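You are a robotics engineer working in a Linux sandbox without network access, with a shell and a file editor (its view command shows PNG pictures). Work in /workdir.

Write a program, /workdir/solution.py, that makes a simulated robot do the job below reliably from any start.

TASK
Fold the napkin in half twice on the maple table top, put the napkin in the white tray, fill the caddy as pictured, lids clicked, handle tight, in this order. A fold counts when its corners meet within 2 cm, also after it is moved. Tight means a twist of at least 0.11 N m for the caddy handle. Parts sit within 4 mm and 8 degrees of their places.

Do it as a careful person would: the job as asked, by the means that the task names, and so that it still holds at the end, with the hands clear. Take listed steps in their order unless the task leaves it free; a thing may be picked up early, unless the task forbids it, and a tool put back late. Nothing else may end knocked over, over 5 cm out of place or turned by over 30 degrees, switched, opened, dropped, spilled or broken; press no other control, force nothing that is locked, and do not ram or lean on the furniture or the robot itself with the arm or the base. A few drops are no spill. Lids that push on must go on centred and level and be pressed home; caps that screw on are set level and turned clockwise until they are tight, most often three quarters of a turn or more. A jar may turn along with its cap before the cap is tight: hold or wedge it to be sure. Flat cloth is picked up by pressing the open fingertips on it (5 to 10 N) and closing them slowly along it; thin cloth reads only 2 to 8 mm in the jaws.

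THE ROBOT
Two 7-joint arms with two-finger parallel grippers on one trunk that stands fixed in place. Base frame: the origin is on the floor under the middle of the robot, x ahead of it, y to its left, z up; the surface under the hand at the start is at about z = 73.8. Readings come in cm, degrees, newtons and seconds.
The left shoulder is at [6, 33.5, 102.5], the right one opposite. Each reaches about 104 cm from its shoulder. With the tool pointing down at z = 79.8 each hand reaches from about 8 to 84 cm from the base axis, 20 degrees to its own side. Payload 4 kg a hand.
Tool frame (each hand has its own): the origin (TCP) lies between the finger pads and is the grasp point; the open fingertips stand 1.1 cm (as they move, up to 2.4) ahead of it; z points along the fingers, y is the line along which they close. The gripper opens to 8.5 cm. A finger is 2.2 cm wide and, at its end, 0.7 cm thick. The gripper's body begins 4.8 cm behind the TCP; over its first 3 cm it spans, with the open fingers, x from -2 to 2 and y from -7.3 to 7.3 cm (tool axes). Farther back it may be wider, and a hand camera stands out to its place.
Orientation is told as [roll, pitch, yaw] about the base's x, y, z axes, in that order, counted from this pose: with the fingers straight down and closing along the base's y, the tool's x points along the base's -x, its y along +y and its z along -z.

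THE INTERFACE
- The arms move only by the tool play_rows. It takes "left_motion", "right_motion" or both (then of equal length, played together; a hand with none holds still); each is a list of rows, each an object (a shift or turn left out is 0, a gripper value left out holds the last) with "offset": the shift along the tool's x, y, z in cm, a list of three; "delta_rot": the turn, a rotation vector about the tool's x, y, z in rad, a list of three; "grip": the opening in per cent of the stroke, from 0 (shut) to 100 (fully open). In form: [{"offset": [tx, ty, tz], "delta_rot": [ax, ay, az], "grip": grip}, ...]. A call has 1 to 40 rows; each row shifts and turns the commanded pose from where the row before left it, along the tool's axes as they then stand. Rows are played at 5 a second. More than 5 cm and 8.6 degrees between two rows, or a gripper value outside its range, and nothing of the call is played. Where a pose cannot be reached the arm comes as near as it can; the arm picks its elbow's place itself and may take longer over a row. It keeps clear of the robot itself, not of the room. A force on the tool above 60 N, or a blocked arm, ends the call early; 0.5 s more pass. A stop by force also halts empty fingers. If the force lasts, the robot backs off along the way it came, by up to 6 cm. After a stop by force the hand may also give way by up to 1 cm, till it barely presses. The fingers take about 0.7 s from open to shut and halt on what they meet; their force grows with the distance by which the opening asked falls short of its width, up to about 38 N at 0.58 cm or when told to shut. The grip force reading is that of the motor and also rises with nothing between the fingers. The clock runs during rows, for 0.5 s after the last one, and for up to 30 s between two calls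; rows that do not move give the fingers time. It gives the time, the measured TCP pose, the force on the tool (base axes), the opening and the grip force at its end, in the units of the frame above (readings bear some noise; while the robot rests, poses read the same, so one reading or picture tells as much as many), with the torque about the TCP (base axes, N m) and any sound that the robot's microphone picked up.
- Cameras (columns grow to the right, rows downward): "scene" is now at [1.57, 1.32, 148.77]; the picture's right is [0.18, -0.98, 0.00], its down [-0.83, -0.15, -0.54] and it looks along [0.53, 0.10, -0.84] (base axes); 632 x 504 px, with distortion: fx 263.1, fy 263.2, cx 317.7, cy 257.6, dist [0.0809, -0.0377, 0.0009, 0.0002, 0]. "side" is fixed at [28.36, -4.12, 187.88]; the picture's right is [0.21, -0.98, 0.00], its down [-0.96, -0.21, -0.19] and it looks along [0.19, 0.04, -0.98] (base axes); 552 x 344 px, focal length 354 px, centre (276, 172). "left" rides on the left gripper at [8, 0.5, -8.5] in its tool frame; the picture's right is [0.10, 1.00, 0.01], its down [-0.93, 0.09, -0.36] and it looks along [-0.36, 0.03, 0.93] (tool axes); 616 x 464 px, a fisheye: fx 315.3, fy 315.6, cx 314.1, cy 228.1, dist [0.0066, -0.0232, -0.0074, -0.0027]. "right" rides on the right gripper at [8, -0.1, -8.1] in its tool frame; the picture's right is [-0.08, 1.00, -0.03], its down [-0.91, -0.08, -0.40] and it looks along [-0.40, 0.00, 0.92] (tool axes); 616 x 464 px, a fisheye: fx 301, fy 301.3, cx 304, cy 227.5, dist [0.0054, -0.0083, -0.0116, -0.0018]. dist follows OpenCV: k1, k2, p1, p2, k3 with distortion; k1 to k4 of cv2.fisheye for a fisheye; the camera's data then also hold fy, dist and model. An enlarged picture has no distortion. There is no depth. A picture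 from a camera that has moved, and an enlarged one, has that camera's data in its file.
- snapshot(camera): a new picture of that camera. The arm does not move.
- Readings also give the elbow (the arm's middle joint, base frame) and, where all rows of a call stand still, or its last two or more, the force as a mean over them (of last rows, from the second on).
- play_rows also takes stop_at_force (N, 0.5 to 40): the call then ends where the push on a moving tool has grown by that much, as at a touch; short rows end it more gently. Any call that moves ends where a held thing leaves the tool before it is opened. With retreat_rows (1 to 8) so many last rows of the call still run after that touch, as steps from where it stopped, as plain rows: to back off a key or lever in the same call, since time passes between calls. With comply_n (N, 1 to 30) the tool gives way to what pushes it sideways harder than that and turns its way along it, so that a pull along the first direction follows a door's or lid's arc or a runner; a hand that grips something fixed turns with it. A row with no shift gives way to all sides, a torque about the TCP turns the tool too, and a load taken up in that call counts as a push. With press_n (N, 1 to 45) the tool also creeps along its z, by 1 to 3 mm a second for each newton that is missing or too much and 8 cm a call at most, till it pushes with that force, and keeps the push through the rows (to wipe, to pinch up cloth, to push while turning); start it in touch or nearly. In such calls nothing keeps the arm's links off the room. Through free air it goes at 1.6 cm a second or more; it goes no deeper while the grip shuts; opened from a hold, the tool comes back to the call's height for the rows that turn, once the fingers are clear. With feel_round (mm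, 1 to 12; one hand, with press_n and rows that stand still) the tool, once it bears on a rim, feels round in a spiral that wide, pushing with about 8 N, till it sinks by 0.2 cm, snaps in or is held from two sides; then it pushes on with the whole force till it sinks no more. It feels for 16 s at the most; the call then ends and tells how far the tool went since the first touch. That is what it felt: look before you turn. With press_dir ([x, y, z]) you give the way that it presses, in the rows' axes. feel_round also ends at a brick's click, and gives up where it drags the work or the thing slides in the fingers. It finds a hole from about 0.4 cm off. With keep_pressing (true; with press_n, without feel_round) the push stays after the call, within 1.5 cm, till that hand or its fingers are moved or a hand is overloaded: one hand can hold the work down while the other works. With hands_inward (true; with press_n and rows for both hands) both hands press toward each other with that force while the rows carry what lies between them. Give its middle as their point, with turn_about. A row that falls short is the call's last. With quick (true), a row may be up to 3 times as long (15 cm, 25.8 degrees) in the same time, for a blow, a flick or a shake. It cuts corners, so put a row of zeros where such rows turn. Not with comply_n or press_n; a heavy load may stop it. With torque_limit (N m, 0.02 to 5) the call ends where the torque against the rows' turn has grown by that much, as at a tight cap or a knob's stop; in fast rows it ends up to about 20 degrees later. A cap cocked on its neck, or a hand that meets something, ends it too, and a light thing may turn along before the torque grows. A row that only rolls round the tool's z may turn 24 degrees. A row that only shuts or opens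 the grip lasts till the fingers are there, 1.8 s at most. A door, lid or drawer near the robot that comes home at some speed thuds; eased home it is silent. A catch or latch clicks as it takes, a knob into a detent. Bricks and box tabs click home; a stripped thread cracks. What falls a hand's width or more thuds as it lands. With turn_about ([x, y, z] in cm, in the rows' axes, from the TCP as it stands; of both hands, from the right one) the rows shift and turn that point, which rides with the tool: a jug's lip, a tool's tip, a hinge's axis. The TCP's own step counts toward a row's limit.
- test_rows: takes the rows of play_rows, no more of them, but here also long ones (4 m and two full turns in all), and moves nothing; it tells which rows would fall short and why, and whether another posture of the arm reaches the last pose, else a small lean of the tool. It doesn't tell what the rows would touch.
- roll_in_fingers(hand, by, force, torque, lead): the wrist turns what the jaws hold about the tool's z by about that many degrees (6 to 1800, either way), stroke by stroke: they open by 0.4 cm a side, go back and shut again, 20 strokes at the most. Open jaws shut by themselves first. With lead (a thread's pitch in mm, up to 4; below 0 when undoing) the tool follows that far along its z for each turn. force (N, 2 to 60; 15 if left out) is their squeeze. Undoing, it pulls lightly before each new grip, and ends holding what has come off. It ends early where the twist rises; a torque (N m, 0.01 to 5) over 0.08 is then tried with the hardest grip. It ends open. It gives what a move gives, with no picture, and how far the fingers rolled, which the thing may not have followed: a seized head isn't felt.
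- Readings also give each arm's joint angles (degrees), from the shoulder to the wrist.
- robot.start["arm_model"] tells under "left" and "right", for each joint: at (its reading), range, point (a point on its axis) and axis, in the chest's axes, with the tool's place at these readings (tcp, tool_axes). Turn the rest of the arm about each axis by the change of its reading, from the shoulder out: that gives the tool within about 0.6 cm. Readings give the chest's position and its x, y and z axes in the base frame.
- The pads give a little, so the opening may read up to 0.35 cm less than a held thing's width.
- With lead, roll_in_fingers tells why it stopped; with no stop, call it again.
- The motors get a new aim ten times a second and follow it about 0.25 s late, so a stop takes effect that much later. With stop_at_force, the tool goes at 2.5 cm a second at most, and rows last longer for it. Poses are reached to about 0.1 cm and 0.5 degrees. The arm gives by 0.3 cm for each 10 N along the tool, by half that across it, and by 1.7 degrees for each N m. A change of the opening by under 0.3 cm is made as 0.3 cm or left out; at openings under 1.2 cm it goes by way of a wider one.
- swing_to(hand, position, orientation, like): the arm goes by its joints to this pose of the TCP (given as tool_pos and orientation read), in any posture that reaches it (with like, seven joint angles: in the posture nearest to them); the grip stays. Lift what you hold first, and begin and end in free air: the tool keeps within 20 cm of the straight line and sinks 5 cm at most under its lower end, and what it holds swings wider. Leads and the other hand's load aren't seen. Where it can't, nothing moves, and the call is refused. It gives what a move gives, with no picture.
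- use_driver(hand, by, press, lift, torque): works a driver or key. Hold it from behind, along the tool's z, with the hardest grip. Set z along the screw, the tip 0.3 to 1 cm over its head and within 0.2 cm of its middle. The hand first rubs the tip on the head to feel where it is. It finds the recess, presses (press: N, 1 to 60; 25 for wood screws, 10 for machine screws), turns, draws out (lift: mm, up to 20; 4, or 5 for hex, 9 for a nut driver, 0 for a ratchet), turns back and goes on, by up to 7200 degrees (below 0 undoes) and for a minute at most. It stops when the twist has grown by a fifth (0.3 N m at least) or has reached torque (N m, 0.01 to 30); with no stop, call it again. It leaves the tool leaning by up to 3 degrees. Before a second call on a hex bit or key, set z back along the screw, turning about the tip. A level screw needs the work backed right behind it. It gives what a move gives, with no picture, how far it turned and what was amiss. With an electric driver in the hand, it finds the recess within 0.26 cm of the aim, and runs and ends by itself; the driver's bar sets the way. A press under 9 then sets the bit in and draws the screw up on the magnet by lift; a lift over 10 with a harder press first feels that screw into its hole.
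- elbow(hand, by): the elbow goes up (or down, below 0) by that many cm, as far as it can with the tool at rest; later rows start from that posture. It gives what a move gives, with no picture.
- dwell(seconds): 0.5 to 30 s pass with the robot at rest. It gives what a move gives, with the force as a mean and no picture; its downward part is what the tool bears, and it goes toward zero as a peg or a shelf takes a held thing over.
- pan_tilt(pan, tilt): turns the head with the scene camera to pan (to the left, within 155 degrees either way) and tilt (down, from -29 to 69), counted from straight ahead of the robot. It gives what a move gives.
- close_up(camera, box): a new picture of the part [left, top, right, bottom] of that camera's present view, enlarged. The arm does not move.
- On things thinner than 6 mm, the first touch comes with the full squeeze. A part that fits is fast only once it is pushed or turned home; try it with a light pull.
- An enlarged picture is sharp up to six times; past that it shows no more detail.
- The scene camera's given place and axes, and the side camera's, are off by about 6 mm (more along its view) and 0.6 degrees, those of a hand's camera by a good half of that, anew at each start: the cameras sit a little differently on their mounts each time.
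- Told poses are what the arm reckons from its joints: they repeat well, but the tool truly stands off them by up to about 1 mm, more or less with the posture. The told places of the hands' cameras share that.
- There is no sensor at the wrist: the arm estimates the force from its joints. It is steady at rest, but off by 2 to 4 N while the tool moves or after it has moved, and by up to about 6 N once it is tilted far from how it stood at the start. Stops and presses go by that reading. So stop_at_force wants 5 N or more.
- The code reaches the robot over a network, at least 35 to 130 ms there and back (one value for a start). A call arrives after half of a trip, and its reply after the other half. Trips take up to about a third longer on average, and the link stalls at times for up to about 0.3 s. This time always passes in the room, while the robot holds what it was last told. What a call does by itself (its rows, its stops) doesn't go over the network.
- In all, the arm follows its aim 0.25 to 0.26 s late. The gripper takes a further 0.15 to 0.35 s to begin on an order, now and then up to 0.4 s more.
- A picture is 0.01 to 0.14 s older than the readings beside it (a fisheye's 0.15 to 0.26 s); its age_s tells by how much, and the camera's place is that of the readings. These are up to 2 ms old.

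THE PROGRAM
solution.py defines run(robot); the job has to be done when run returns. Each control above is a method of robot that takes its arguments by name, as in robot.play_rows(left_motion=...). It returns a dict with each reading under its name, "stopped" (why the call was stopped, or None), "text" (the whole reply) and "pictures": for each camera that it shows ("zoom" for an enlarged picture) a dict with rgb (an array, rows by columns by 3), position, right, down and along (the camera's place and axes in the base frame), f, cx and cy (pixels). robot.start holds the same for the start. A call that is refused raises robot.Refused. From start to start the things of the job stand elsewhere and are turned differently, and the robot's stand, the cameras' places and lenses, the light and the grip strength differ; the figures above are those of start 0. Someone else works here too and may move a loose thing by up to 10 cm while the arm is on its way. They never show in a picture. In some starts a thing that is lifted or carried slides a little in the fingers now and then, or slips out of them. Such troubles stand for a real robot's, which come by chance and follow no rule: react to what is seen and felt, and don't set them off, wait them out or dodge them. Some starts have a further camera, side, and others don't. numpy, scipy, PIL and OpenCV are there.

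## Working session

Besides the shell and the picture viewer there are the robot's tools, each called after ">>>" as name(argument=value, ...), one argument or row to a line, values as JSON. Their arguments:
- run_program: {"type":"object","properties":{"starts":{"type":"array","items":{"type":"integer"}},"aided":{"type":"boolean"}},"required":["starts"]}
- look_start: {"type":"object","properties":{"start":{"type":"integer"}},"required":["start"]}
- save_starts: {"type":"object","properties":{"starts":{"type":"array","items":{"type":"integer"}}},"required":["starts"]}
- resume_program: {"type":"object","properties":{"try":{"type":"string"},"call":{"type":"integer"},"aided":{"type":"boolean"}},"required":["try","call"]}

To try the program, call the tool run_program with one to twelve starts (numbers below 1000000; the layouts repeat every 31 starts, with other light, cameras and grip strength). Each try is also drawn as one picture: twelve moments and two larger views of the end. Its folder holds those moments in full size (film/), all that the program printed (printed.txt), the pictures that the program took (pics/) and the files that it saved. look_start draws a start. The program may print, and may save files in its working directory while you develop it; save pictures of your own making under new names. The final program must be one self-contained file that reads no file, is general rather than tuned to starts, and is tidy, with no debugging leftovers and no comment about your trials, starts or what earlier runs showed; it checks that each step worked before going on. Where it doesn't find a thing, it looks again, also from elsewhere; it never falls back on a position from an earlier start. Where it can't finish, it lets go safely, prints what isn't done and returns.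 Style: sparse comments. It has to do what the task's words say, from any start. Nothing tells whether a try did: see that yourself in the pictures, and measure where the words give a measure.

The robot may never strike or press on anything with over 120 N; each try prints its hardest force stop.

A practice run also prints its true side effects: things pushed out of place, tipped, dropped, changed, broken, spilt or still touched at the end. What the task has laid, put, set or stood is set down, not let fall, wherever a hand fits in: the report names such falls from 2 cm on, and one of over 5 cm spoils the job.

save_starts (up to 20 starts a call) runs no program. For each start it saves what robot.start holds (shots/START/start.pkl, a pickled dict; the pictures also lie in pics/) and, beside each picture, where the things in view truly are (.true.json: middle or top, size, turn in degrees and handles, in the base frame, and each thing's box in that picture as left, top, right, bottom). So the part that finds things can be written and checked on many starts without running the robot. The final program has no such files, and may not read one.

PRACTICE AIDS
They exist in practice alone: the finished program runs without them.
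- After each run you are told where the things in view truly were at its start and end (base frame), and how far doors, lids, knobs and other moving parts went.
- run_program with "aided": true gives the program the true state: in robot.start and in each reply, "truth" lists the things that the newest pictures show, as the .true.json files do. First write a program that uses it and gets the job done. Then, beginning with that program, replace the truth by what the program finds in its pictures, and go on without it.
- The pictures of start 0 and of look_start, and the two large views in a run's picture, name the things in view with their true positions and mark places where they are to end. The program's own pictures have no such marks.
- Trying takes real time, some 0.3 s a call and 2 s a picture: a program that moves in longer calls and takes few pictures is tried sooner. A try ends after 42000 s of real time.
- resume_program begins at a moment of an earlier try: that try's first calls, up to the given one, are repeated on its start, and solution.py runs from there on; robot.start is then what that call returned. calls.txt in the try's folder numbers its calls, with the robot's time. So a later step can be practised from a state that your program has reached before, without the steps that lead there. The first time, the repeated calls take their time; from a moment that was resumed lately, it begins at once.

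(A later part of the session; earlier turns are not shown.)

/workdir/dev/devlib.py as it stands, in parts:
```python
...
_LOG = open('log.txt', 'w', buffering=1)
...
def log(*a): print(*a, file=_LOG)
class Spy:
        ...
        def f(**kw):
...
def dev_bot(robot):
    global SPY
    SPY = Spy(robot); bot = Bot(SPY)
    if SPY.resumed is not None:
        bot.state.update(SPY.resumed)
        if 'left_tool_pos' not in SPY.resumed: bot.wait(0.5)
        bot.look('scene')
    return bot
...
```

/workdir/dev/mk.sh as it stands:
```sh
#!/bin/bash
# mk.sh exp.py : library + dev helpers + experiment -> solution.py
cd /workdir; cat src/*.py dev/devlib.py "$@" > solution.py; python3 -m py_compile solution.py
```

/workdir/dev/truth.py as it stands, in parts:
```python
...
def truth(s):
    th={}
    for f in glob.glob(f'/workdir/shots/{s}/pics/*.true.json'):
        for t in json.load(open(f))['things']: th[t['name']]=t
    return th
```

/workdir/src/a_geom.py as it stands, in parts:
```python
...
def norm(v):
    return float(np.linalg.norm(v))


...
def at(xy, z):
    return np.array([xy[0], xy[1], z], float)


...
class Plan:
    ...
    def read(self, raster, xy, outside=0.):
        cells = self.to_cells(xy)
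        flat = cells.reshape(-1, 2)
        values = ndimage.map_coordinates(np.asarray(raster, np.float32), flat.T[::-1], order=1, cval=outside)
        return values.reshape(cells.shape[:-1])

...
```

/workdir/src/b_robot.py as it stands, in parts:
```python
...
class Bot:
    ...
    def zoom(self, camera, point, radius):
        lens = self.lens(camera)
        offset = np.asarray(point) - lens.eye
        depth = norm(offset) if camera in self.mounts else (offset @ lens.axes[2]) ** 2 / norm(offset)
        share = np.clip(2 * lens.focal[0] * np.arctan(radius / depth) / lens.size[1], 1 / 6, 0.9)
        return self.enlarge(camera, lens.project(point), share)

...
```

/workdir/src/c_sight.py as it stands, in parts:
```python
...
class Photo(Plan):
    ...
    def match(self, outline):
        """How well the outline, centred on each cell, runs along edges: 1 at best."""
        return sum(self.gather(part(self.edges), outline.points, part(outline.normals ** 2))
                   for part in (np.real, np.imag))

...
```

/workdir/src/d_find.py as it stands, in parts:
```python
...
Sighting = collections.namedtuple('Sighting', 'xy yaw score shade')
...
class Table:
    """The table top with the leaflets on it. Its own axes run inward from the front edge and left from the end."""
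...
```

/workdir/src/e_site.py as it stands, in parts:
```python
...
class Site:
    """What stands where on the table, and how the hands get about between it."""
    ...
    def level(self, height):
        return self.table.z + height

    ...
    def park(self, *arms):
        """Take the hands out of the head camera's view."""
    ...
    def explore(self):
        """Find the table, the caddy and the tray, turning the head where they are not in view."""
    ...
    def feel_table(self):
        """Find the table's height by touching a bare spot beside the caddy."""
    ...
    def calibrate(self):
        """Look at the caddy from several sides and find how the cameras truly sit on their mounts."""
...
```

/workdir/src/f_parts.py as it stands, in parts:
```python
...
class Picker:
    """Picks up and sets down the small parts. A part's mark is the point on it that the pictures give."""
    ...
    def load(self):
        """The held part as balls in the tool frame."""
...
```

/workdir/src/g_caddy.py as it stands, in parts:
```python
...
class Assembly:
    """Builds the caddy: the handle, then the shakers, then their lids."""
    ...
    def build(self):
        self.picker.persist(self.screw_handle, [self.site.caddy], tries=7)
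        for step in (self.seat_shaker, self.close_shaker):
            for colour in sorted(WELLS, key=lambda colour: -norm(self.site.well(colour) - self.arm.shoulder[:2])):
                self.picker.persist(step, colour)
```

>>> run_program(
  starts=[0,7,25],
  aided=true,
)

```text
start 0: the program crashed; ended at 7 s after 1 calls; force stops 0; side effects: none; picture: runs/030_start0/film.png
truly, at the start (base frame, cm): napkin middle [58.8, 9.7, 75.5], its own corners [[51.7, 19.1, 73.9], [52.2, 12.8, 74.0], [70.7, -1.1, 73.8], [52.4, 11.7, 75.3]], 29% lying open; maple table top top [65.0, 47.8, 73.8], turned -85.0 degrees; tray top [54.9, 37.4, 74.2], turned -43.0 degrees; sprinkle caddy middle [66.1, -14.7, 75.6], turned 87.0 degrees; pink sprinkle shaker middle [48.4, -32.0, 76.8], turned -78.0 degrees; blue sprinkle shaker middle [49.6, 0.3, 76.8], turned 144.0 degrees; yellow sprinkle shaker middle [64.6, -24.9, 76.8], turned 72.0 degrees; purple sprinkle shaker middle [41.8, -23.1, 76.8], turned -140.0 degrees; pink shaker lid middle [55.4, -6.7, 74.5], turned -41.0 degrees; blue shaker lid middle [52.1, -25.4, 74.5], turned -132.0 degrees; yellow shaker lid middle [50.4, -17.3, 74.5], turned -33.0 degrees; purple shaker lid middle [74.0, -31.8, 74.5], turned -22.0 degrees; caddy handle middle [42.2, -31.2, 75.2], turned -63.0 degrees; white tray middle [54.9, 37.4, 74.8], turned -43.0 degrees
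truly, at the end (base frame, cm): napkin middle [58.8, 9.7, 75.5], its own corners [[51.7, 19.1, 73.9], [52.2, 12.8, 74.0], [70.7, -1.1, 73.8], [52.4, 11.7, 75.3]], 29% lying open; maple table top top [65.0, 47.8, 73.8], turned -85.0 degrees; tray top [54.9, 37.4, 74.2], turned -43.0 degrees; sprinkle caddy middle [66.1, -14.7, 75.6], turned 87.0 degrees; pink sprinkle shaker middle [48.4, -32.0, 76.8], turned -78.0 degrees; blue sprinkle shaker middle [49.6, 0.3, 76.8], turned 144.0 degrees; yellow sprinkle shaker middle [64.6, -24.9, 76.8], turned 72.0 degrees; purple sprinkle shaker middle [41.8, -23.1, 76.8], turned -140.0 degrees; pink shaker lid middle [55.4, -6.7, 74.5], turned -41.0 degrees; blue shaker lid middle [52.1, -25.4, 74.5], turned -132.0 degrees; yellow shaker lid middle [50.4, -17.3, 74.5], turned -33.0 degrees; purple shaker lid middle [74.0, -31.8, 74.5], turned -22.0 degrees; caddy handle middle [42.2, -31.2, 75.2], turned -63.0 degrees; white pack middle [39.8, 54.5, 74.8], turned -83.0 degrees; pink pack middle [41.4, 66.6, 74.8], turned -83.0 degrees; blue pack middle [50.0, 59.4, 74.8], turned -77.0 degrees
Traceback (most recent call last):
  File "solution.py", line 1548, in run
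    site.explore(); site.feel_table(); site.calibrate(); check(site)
    ~~~~~~~~~~~~^^
  File "solution.py", line 915, in explore
    self.park()
    ~~~~~~~~~^^
  File "solution.py", line 908, in park
    self.bot.play(motions)
    ~~~~~~~~~~~~~^^^^^^^^^
  File "solution.py", line 324, in play
    stopped = self.call('play_rows', **parts, **options)['stopped']
              ~~~~~~~~~^^^^^^^^^^^^^^^^^^^^^^^^^^^^^^^^^
  File "solution.py", line 313, in call
    reply = getattr(self.robot, control)(**arguments)
  File "solution.py", line 1524, in f
    log(f"  #{s.n} {name} {opt or ''} r{time.time()-t:.1f} t{o.get('time_s','')} {ex} {(o.get('stopped') or '')[:150]}")
    ~~~^^^^^^^^^^^^^^^^^^^^^^^^^^^^^^^^^^^^^^^^^^^^^^^^^^^^^^^^^^^^^^^^^^^^^^^^^^^^^^^^^^^^^^^^^^^^^^^^^^^^^^^^^^^^^^^^^
  File "solution.py", line 1500, in log
    def log(*a): print(*a, file=_LOG)
                 ~~~~~^^^^^^^^^^^^^^^
TypeError: run.<locals>.<lambda>() got an unexpected keyword argument 'file'

During handling of the above exception, another exception occurred:

Traceback (most recent call last):
  File "solution.py", line 1553, in run
    import traceback; log(traceback.format_exc())
                      ~~~^^^^^^^^^^^^^^^^^^^^^^^^
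  File "solution.py", line 1500, in log
    def log(*a): print(*a, file=_LOG)
                 ~~~~~^^^^^^^^^^^^^^^
TypeError: run.<locals>.<lambda>() got an unexpected keyword argument 'file'

start 7: the program crashed; ended at 6 s after 1 calls; force stops 0; side effects: none; picture: runs/030_start7/film.png
truly, at the start (base frame, cm): napkin middle [51.6, 0.9, 75.3], its own corners [[44.0, 11.2, 75.2], [44.4, 5.6, 73.3], [61.8, -7.8, 73.3], [48.9, 2.7, 75.0]], 23% lying open; maple table top top [65.0, 37.3, 73.3], turned -93.0 degrees; tray top [61.5, 28.5, 73.7], turned -57.0 degrees; sprinkle caddy middle [59.4, -24.5, 75.1], turned -103.0 degrees; pink sprinkle shaker middle [33.2, -23.0, 76.3], turned -107.0 degrees; blue sprinkle shaker middle [36.9, -40.7, 76.3], turned -66.0 degrees; yellow sprinkle shaker middle [33.8, -36.5, 76.3], turned 166.0 degrees; purple sprinkle shaker middle [48.8, -21.0, 76.3], turned -17.0 degrees; pink shaker lid middle [44.5, -4.2, 74.0], turned 157.0 degrees; blue shaker lid middle [65.8, -37.0, 74.0], turned -99.0 degrees; yellow shaker lid middle [33.3, -4.0, 74.0], turned -162.0 degrees; purple shaker lid middle [41.9, -18.9, 74.0], turned -175.0 degrees; caddy handle middle [48.9, -36.0, 74.7], turned 99.0 degrees; white tray middle [61.5, 28.5, 74.3], turned -57.0 degrees; caddy leaflet middle [79.5, -12.4, 86.5], turned -91.0 degrees
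truly, at the end (base frame, cm): napkin middle [51.6, 0.9, 75.3], its own corners [[44.0, 11.2, 75.2], [44.4, 5.6, 73.3], [61.8, -7.8, 73.3], [48.9, 2.7, 75.0]], 23% lying open; maple table top top [65.0, 37.3, 73.3], turned -93.0 degrees; tray top [61.5, 28.5, 73.7], turned -57.0 degrees; sprinkle caddy middle [59.4, -24.5, 75.1], turned -103.0 degrees; pink sprinkle shaker middle [33.2, -23.0, 76.3], turned -107.0 degrees; blue sprinkle shaker middle [36.9, -40.7, 76.3], turned -66.0 degrees; yellow sprinkle shaker middle [33.8, -36.5, 76.3], turned 166.0 degrees; purple sprinkle shaker middle [48.8, -21.0, 76.3], turned -17.0 degrees; pink shaker lid middle [44.5, -4.2, 74.0], turned 157.0 degrees; blue shaker lid middle [65.8, -37.0, 74.0], turned -99.0 degrees; yellow shaker lid middle [33.3, -4.0, 74.0], turned -162.0 degrees; purple shaker lid middle [41.9, -18.9, 74.0], turned -175.0 degrees; caddy handle middle [48.9, -36.0, 74.7], turned 99.0 degrees; white pack middle [41.0, 50.6, 74.3], turned -107.0 degrees; pink pack middle [44.5, 59.5, 74.3], turned -91.0 degrees; blue pack middle [55.5, 47.8, 74.3], turned -141.0 degrees
Traceback (most recent call last):
  File "solution.py", line 1548, in run
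    site.explore(); site.feel_table(); site.calibrate(); check(site)
    ~~~~~~~~~~~~^^
  File "solution.py", line 915, in explore
    self.park()
    ~~~~~~~~~^^
  File "solution.py", line 908, in park
    self.bot.play(motions)
    ~~~~~~~~~~~~~^^^^^^^^^
  File "solution.py", line 324, in play
    stopped = self.call('play_rows', **parts, **options)['stopped']
              ~~~~~~~~~^^^^^^^^^^^^^^^^^^^^^^^^^^^^^^^^^
  File "solution.py", line 313, in call
    reply = getattr(self.robot, control)(**arguments)
  File "solution.py", line 1524, in f
    log(f"  #{s.n} {name} {opt or ''} r{time.time()-t:.1f} t{o.get('time_s','')} {ex} {(o.get('stopped') or '')[:150]}")
    ~~~^^^^^^^^^^^^^^^^^^^^^^^^^^^^^^^^^^^^^^^^^^^^^^^^^^^^^^^^^^^^^^^^^^^^^^^^^^^^^^^^^^^^^^^^^^^^^^^^^^^^^^^^^^^^^^^^^
  File "solution.py", line 1500, in log
    def log(*a): print(*a, file=_LOG)
                 ~~~~~^^^^^^^^^^^^^^^
TypeError: run.<locals>.<lambda>() got an unexpected keyword argument 'file'

During handling of the above exception, another exception occurred:

Traceback (most recent call last):
  File "solution.py", line 1553, in run
    import traceback; log(traceback.format_exc())
                      ~~~^^^^^^^^^^^^^^^^^^^^^^^^
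  File "solution.py", line 1500, in log
    def log(*a): print(*a, file=_LOG)
                 ~~~~~^^^^^^^^^^^^^^^
TypeError: run.<locals>.<lambda>() got an unexpected keyword argument 'file'

start 25: the program crashed; ended at 6 s after 1 calls; force stops 0; side effects: none; picture: runs/030_start25/film.png
truly, at the start (base frame, cm): napkin middle [69.4, 0.8, 76.4], its own corners [[61.2, 11.2, 76.5], [64.7, 2.5, 74.4], [81.5, -6.9, 74.4], [66.6, 1.4, 74.6]], 24% lying open; maple table top top [74.7, 38.1, 74.3], turned -88.0 degrees; tray top [57.7, 28.6, 74.7], turned -103.0 degrees; sprinkle caddy middle [69.8, -22.6, 76.1], turned -88.0 degrees; pink sprinkle shaker middle [58.1, -33.7, 77.3], turned 103.0 degrees; blue sprinkle shaker middle [74.8, -35.1, 77.3], turned -36.0 degrees; yellow sprinkle shaker middle [56.5, -19.1, 77.3], turned 103.0 degrees; purple sprinkle shaker middle [63.5, -42.0, 77.3], turned -84.0 degrees; pink shaker lid middle [54.5, -39.3, 75.0], turned 60.0 degrees; blue shaker lid middle [49.3, -6.8, 75.0], turned 97.0 degrees; yellow shaker lid middle [46.8, -27.5, 75.0], turned 123.0 degrees; purple shaker lid middle [46.4, -13.9, 75.0], turned 161.0 degrees; caddy handle middle [88.5, -41.1, 75.7], turned -16.0 degrees; white tray middle [57.7, 28.6, 75.3], turned -103.0 degrees; white pack middle [56.5, 47.1, 75.3], turned -110.0 degrees
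truly, at the end (base frame, cm): napkin middle [69.4, 0.8, 76.4], its own corners [[61.2, 11.2, 76.5], [64.7, 2.5, 74.4], [81.5, -6.9, 74.4], [66.6, 1.4, 74.6]], 24% lying open; maple table top top [74.7, 38.1, 74.3], turned -88.0 degrees; tray top [57.7, 28.6, 74.7], turned -103.0 degrees; sprinkle caddy middle [69.8, -22.6, 76.1], turned -88.0 degrees; pink sprinkle shaker middle [58.1, -33.7, 77.3], turned 103.0 degrees; blue sprinkle shaker middle [74.8, -35.1, 77.3], turned -36.0 degrees; yellow sprinkle shaker middle [56.5, -19.1, 77.3], turned 103.0 degrees; purple sprinkle shaker middle [63.5, -42.0, 77.3], turned -84.0 degrees; pink shaker lid middle [54.5, -39.3, 75.0], turned 60.0 degrees; blue shaker lid middle [49.3, -6.8, 75.0], turned 97.0 degrees; yellow shaker lid middle [46.8, -27.5, 75.0], turned 123.0 degrees; purple shaker lid middle [46.4, -13.9, 75.0], turned 161.0 degrees; caddy handle middle [88.5, -41.1, 75.7], turned -16.0 degrees; pink pack middle [52.1, 58.1, 75.3], turned -86.0 degrees; white pack middle [56.5, 47.1, 75.3], turned -110.0 degrees; pink pretzel box left front ear middle [49.0, 71.9, 74.4], turned to -0.0 degrees (shut 90.0, open 0.0)
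truly, parts that move: pink pretzel box left front ear turns from 90 (shut) to 0 (open) degrees: -0 at the start, -0 to -0 on the way, -0 at the end
Traceback (most recent call last):
  File "solution.py", line 1548, in run
    site.explore(); site.feel_table(); site.calibrate(); check(site)
    ~~~~~~~~~~~~^^
  File "solution.py", line 915, in explore
    self.park()
    ~~~~~~~~~^^
  File "solution.py", line 908, in park
    self.bot.play(motions)
    ~~~~~~~~~~~~~^^^^^^^^^
  File "solution.py", line 324, in play
    stopped = self.call('play_rows', **parts, **options)['stopped']
              ~~~~~~~~~^^^^^^^^^^^^^^^^^^^^^^^^^^^^^^^^^
  File "solution.py", line 313, in call
    reply = getattr(self.robot, control)(**arguments)
  File "solution.py", line 1524, in f
    log(f"  #{s.n} {name} {opt or ''} r{time.time()-t:.1f} t{o.get('time_s','')} {ex} {(o.get('stopped') or '')[:150]}")
    ~~~^^^^^^^^^^^^^^^^^^^^^^^^^^^^^^^^^^^^^^^^^^^^^^^^^^^^^^^^^^^^^^^^^^^^^^^^^^^^^^^^^^^^^^^^^^^^^^^^^^^^^^^^^^^^^^^^^
  File "solution.py", line 1500, in log
    def log(*a): print(*a, file=_LOG)
                 ~~~~~^^^^^^^^^^^^^^^
TypeError: run.<locals>.<lambda>() got an unexpected keyword argument 'file'

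During handling of the above exception, another exception occurred:

Traceback (most recent call last):
  File "solution.py", line 1553, in run
    import traceback; log(traceback.format_exc())
                      ~~~^^^^^^^^^^^^^^^^^^^^^^^^
  File "solution.py", line 1500, in log
    def log(*a): print(*a, file=_LOG)
                 ~~~~~^^^^^^^^^^^^^^^
TypeError: run.<locals>.<lambda>() got an unexpected keyword argument 'file'
```

```bash
cd /workdir && python3 - <<'E'
p='/workdir/dev/devlib.py'; s=open(p).read()
s=s.replace("def log(*a): print(*a, file=_LOG)","def log(*a): _LOG.write(' '.join(map(str,a))+'\\n')\ndef print(*a): log('PRINT',*a)")
s+='''
def checkpoint(site,tag):
    """state for resume_program"""
    b=site.bot; plain=lambda s:s and tuple(s)
    d=dict(errors=b.errors,whites=b.whites,wood=b.wood,table=dict(site.table.__dict__),caddy=plain(site.caddy),tray=plain(site.tray),parts={n:tuple(p) for n,p in site.parts.items()},
           fitted=site.fitted,ahead=site.ahead,arm=site.arm.name,heap=site.heap,n=SPY.n)
    pickle.dump(d,open(f'state_{tag}.pkl','wb')); log('CHECKPOINT',tag,'call',SPY.n)
def restore(site,path):
    d=pickle.load(open(path,'rb')); b=site.bot
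    b.errors,b.whites,b.wood=d['errors'],d['whites'],d['wood']; site.table=Table.__new__(Table); site.table.__dict__.update(d['table'])
    site.caddy,site.tray=Sighting(*d['caddy']),Sighting(*d['tray']); site.parts={n:Sighting(*p) for n,p in d['parts'].items()}
    site.fitted,site.ahead,site.arm,site.heap=d['fitted'],d['ahead'],getattr(b,d['arm']),d['heap']; SPY.n+=d['n']
def check(site):
    T=SPY.truth
    nm=lambda n:'caddy handle' if n[1]=='wooden' else n[1]+(' sprinkle shaker' if n[0]=='shaker' else ' shaker lid')
    if T: log('CHECK z %.2f'%(site.table.z-T['maple table top']['top'][2]),len(site.parts),np.array([norm(p.xy-T[nm(n)]['centre'][:2]) for n,p in site.parts.items() if nm(n) in T]))
def guarded(f):
    def run(robot):
        try: f(dev_bot(robot))
        except Exception:
            import traceback; log(traceback.format_exc())
    return run
'''
open(p,'w').write(s)
E
cat > dev/t1.py <<'E'
@guarded
def run(bot):
    site=Site(bot)
    site.explore(); site.feel_table(); site.calibrate(); check(site)
    n=SPY.truth['napkin']; site.heap=[(*p[:2],5,4) for p in n['own_corners']]+[(*n['centre'][:2],8,6)]
    checkpoint(site,'cal')
    Assembly(Picker(site)).build()
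    site.park(); bot.zoom('scene',at(site.caddy.xy,site.level(5)),12)
E
cat > dev/brief.sh <<'E'
#!/bin/bash
# brief.sh [width]: non-call lines of the newest batch of runs
cd /workdir; n=$(ls runs | tail -1 | cut -c1-3)
for d in runs/${n}_*; do echo "== $d $(grep -c '^  #' $d/log.txt) calls"; grep -v '^  #\|^    \s*[~^]' $d/log.txt | cut -c1-${1:-200}; done
E
chmod +x dev/brief.sh; dev/mk.sh dev/t1.py
```

```text
(no output)
```

>>> run_program(
  starts=[25],
  aided=true,
)

```text
start 25: the program ran to its end; ended at 377 s after 261 calls; force stops 0; side effects: none; picture: runs/031_start25/film.png
truly, at the start (base frame, cm): napkin middle [69.4, 0.8, 76.4], its own corners [[61.2, 11.2, 76.5], [64.7, 2.5, 74.4], [81.5, -6.9, 74.4], [66.6, 1.4, 74.6]], 24% lying open; maple table top top [74.7, 38.1, 74.3], turned -88.0 degrees; tray top [57.7, 28.6, 74.7], turned -103.0 degrees; sprinkle caddy middle [69.8, -22.6, 76.1], turned -88.0 degrees; pink sprinkle shaker middle [58.1, -33.7, 77.3], turned 103.0 degrees; blue sprinkle shaker middle [74.8, -35.1, 77.3], turned -36.0 degrees; yellow sprinkle shaker middle [56.5, -19.1, 77.3], turned 103.0 degrees; purple sprinkle shaker middle [63.5, -42.0, 77.3], turned -84.0 degrees; pink shaker lid middle [54.5, -39.3, 75.0], turned 60.0 degrees; blue shaker lid middle [49.3, -6.8, 75.0], turned 97.0 degrees; yellow shaker lid middle [46.8, -27.5, 75.0], turned 123.0 degrees; purple shaker lid middle [46.4, -13.9, 75.0], turned 161.0 degrees; caddy handle middle [88.5, -41.1, 75.7], turned -16.0 degrees; white tray middle [57.7, 28.6, 75.3], turned -103.0 degrees; white pack middle [56.5, 47.1, 75.3], turned -110.0 degrees
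truly, at the end (base frame, cm): napkin middle [69.4, 0.8, 76.4], its own corners [[61.2, 11.2, 76.5], [64.7, 2.5, 74.4], [81.5, -6.9, 74.4], [66.6, 1.4, 74.6]], 24% lying open; maple table top top [74.7, 38.1, 74.3], turned -88.0 degrees; tray top [57.7, 28.6, 74.7], turned -103.0 degrees; sprinkle caddy middle [67.8, -24.2, 76.1], turned -90.0 degrees; pink sprinkle shaker middle [58.1, -33.7, 77.3], turned 103.0 degrees; blue sprinkle shaker middle [74.8, -35.1, 77.3], turned -36.0 degrees; yellow sprinkle shaker middle [55.3, -14.9, 76.1], turned -65.0 degrees; purple sprinkle shaker middle [63.5, -42.0, 77.3], turned -84.0 degrees; pink shaker lid middle [54.5, -39.3, 75.0], turned 60.0 degrees; blue shaker lid middle [49.3, -6.8, 75.0], turned 97.0 degrees; yellow shaker lid middle [46.8, -27.5, 75.0], turned 123.0 degrees; purple shaker lid middle [46.4, -13.9, 75.0], turned 161.0 degrees; caddy handle middle [67.8, -24.2, 81.3], turned 43.0 degrees; pink pack middle [52.1, 58.1, 75.3], turned -86.0 degrees; white tray middle [57.7, 28.6, 75.3], turned -103.0 degrees; white pack middle [56.5, 47.1, 75.3], turned -110.0 degrees
truly, parts that move: pink pretzel box left front ear turns from 90 (shut) to 0 (open) degrees: -0 at the start, -0 to -0 on the way, -0 at the end
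```

```bash
cd /workdir && dev/brief.sh
```

```text
== runs/031_start25 261 calls
calib [ 0.16 -0.23  0.86 -0.12  0.21 -0.31 -0.06  0.07  0.03  0.28  0.47 -0.1 ] rms 0.17189426169569882 [12, 9, 10, 12, 9]
CHECK z 0.03 9 [0.07 0.03 0.04 0.07 0.09 0.08 0.03 0.05 0.12]
CHECKPOINT cal call 23
hole 0.18726817
slid ('knob', 'wooden') (array([ 0.05, -0.04]), 0.7)
twists [0.0, np.float64(0.34), np.float64(0.37)] [np.float64(0.42), np.float64(0.48), np.float64(0.47), np.float64(0.44), np.float64(0.41), np.float64(0.42)]
slid ('shaker', 'yellow') None
PRINT the yellow shaker slid in the fingers; trying again
PRINT the yellow shaker is not to be found; trying again
PRINT the yellow shaker is not to be found; trying again
PRINT the yellow shaker is not to be found; trying again
PRINT the yellow shaker is not to be found; giving up
Traceback (most recent call last):
  File "solution.py", line 1558, in run
    try: f(dev_bot(robot))
  File "solution.py", line 1568, in run
    Assembly(Picker(site)).build()
  File "solution.py", line 1493, in build
    self.picker.persist(step, colour)
  File "solution.py", line 1251, in persist
    raise last
  File "solution.py", line 1247, in persist
    return step(*arguments)
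  File "solution.py", line 1438, in seat_shaker
    picker.take(name, picker.chooser(name, site.well(colour), WELL_FLOOR))
  File "solution.py", line 1113, in take
    self.search(name)
  File "solution.py", line 1230, in search
    raise Trouble(f'the {title(name)} is not to be found')
<run_path>.Trouble: the yellow shaker is not to be found
```

```bash
cd /workdir && cat > dev/calls.py <<'E'
import sys,re
d,a,b=sys.argv[1],int(sys.argv[2]),int(sys.argv[3])
on=False
for l in open(f'/workdir/runs/{d}/log.txt'):
    m=re.match(r'  #(\d+) ',l)
    if m: on=a<=int(m.group(1))<=b
    if on:
        l=re.sub(r' r[\d.]+ ',' ',l.strip()).replace('play_rows','').replace('stop_at_force','saf').replace(', ',',').replace("'",'')
        if len(sys.argv)<5: l=re.sub(r' j\[[^]]*\]','',l)
        l=re.sub(r'stopped in row \d+ \((.)\w+ hand\): (.{22}).*',r'STOP \1 \2',l)
        print(re.sub(' +',' ',l)[:230])
E
cat > dev/pv.py <<'E'
# pv.py cols width run:idx,idx run:idx ... -> pics/m.png  (idx = file-name prefix)
import sys,glob,cv2,numpy as np
cols,w=int(sys.argv[1]),int(sys.argv[2]); ims=[]
for a in sys.argv[3:]:
    d,ix=a.split(':')
    for i in ix.split(','):
        for f in sorted(glob.glob(f'/workdir/runs/{d}/pics/{i}*.png')):
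            im=cv2.imread(f); im=cv2.resize(im,(w,int(w*im.shape[0]/im.shape[1])),interpolation=cv2.INTER_AREA)
            cv2.putText(im,f.split('/')[-3][9:]+' '+f.split('/')[-1][:-4],(3,12),0,0.45,(0,255,0)); ims.append(im)
h=max(i.shape[0] for i in ims); ims=[np.pad(i,((0,h-i.shape[0]),(0,0),(0,0))) for i in ims]
while len(ims)%cols: ims.append(ims[0]*0)
cv2.imwrite('/workdir/pics/m.png',np.vstack([np.hstack(ims[i:i+cols]) for i in range(0,len(ims),cols)]))
E
n=$(grep -B1 "slid ('shaker" runs/031_start25/log.txt | head -1 | sed 's/  #\([0-9]*\).*/\1/'); python3 dev/calls.py 031_start25 $((n-12)) $((n+6)); python3 dev/pv.py 3 500 031_start25:$(printf "%03d,%03d,%03d" $((n-6)) $((n-2)) $n); ls runs/031_start25/pics | grep png | sed -n 28,40p | tr '\n' ' '
```

```text
#143 t254.5 R [69.77,-22.51,85.59] [0.2,0.0,-178.0] F[-0.7,0.5,1.0] g4.64
#144 t255.7 R [69.68,-22.56,91.34] [0.2,0.1,-178.0] F[-1.1,-0.7,-0.7] g4.64
#145 t257.5 R [56.44,-19.14,86.55] [0.5,0.0,-160.0] F[-1.0,-0.6,0.1] g5.24
#146 snapshot {camera: right} t
#147 t258.4 R [56.55,-19.2,84.03] [0.0,0.1,-160.0] F[-0.2,-0.7,2.3] g5.24
#148 {saf: 8} t260.9 R [56.38,-19.14,79.55] [0.0,0.1,-160.0] F[-0.4,-1.0,0.3] g5.24
#149 t262.8 R [56.37,-19.06,79.61] [-0.2,-0.1,-160.0] F[0.1,-0.1,2.2] g3.56
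#150 snapshot {camera: right} t
#151 t266.3 R [70.9,-20.72,88.39] [0.0,0.4,-139.8] F[5.4,4.1,8.0] g3.52
#152 t267.6 R [69.03,-21.35,103.87] [-0.3,-0.1,-140.0] F[-0.2,0.8,1.4] g3.52
#153 swing_to t268.7 R [66.8,-21.79,108.32] [-0.2,-0.1,-140.1] F[-1.1,1.7,0.3] g3.52
#154 t271.3 R [70.77,-20.82,88.29] [-0.1,0.3,-139.9] F[4.0,2.5,5.3] g3.52
#155 snapshot {camera: right} t
slid (shaker,yellow) None
PRINT the yellow shaker slid in the fingers; trying again
#156 t274.6 R [57.3,-21.64,81.32] [0.0,-0.4,-160.1] F[-0.6,1.1,-0.7] g3.52
#157 t275.5 R [57.56,-21.41,81.07] [-0.5,-0.3,-160.1] F[-0.4,0.7,0.0] g3.52
#158 {saf: 6} t277.5 R [57.62,-21.38,79.42] [-0.3,0.2,-160.1] F[-0.6,-0.2,5.2] g3.52
#159 t279.1 R [57.62,-21.37,79.42] [-0.3,0.2,-160.1] F[0.4,-0.2,0.9] g4.73
#160 t280.2 R [57.52,-21.41,85.2] [-0.3,0.2,-160.0] F[-0.7,0.8,0.7] g4.73
#161 t281.9 R [57.63,-21.36,86.51] [0.2,0.0,-160.0] F[-2.3,1.0,1.1] g5.24
116_right.png 124_right.png 132_right.png 151_right.png 165_right.png 174_right.png 179_right.png 184_right.png 192_right.png 194_scene.png 195_zoom.png 196_zoom.png 197_zoom.png Traceback (most recent call last):
  File "/workdir/dev/pv.py", line 10, in <module>
    h=max(i.shape[0] for i in ims); ims=[np.pad(i,((0,h-i.shape[0]),(0,0),(0,0))) for i in ims]
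ValueError: max() iterable argument is empty
```

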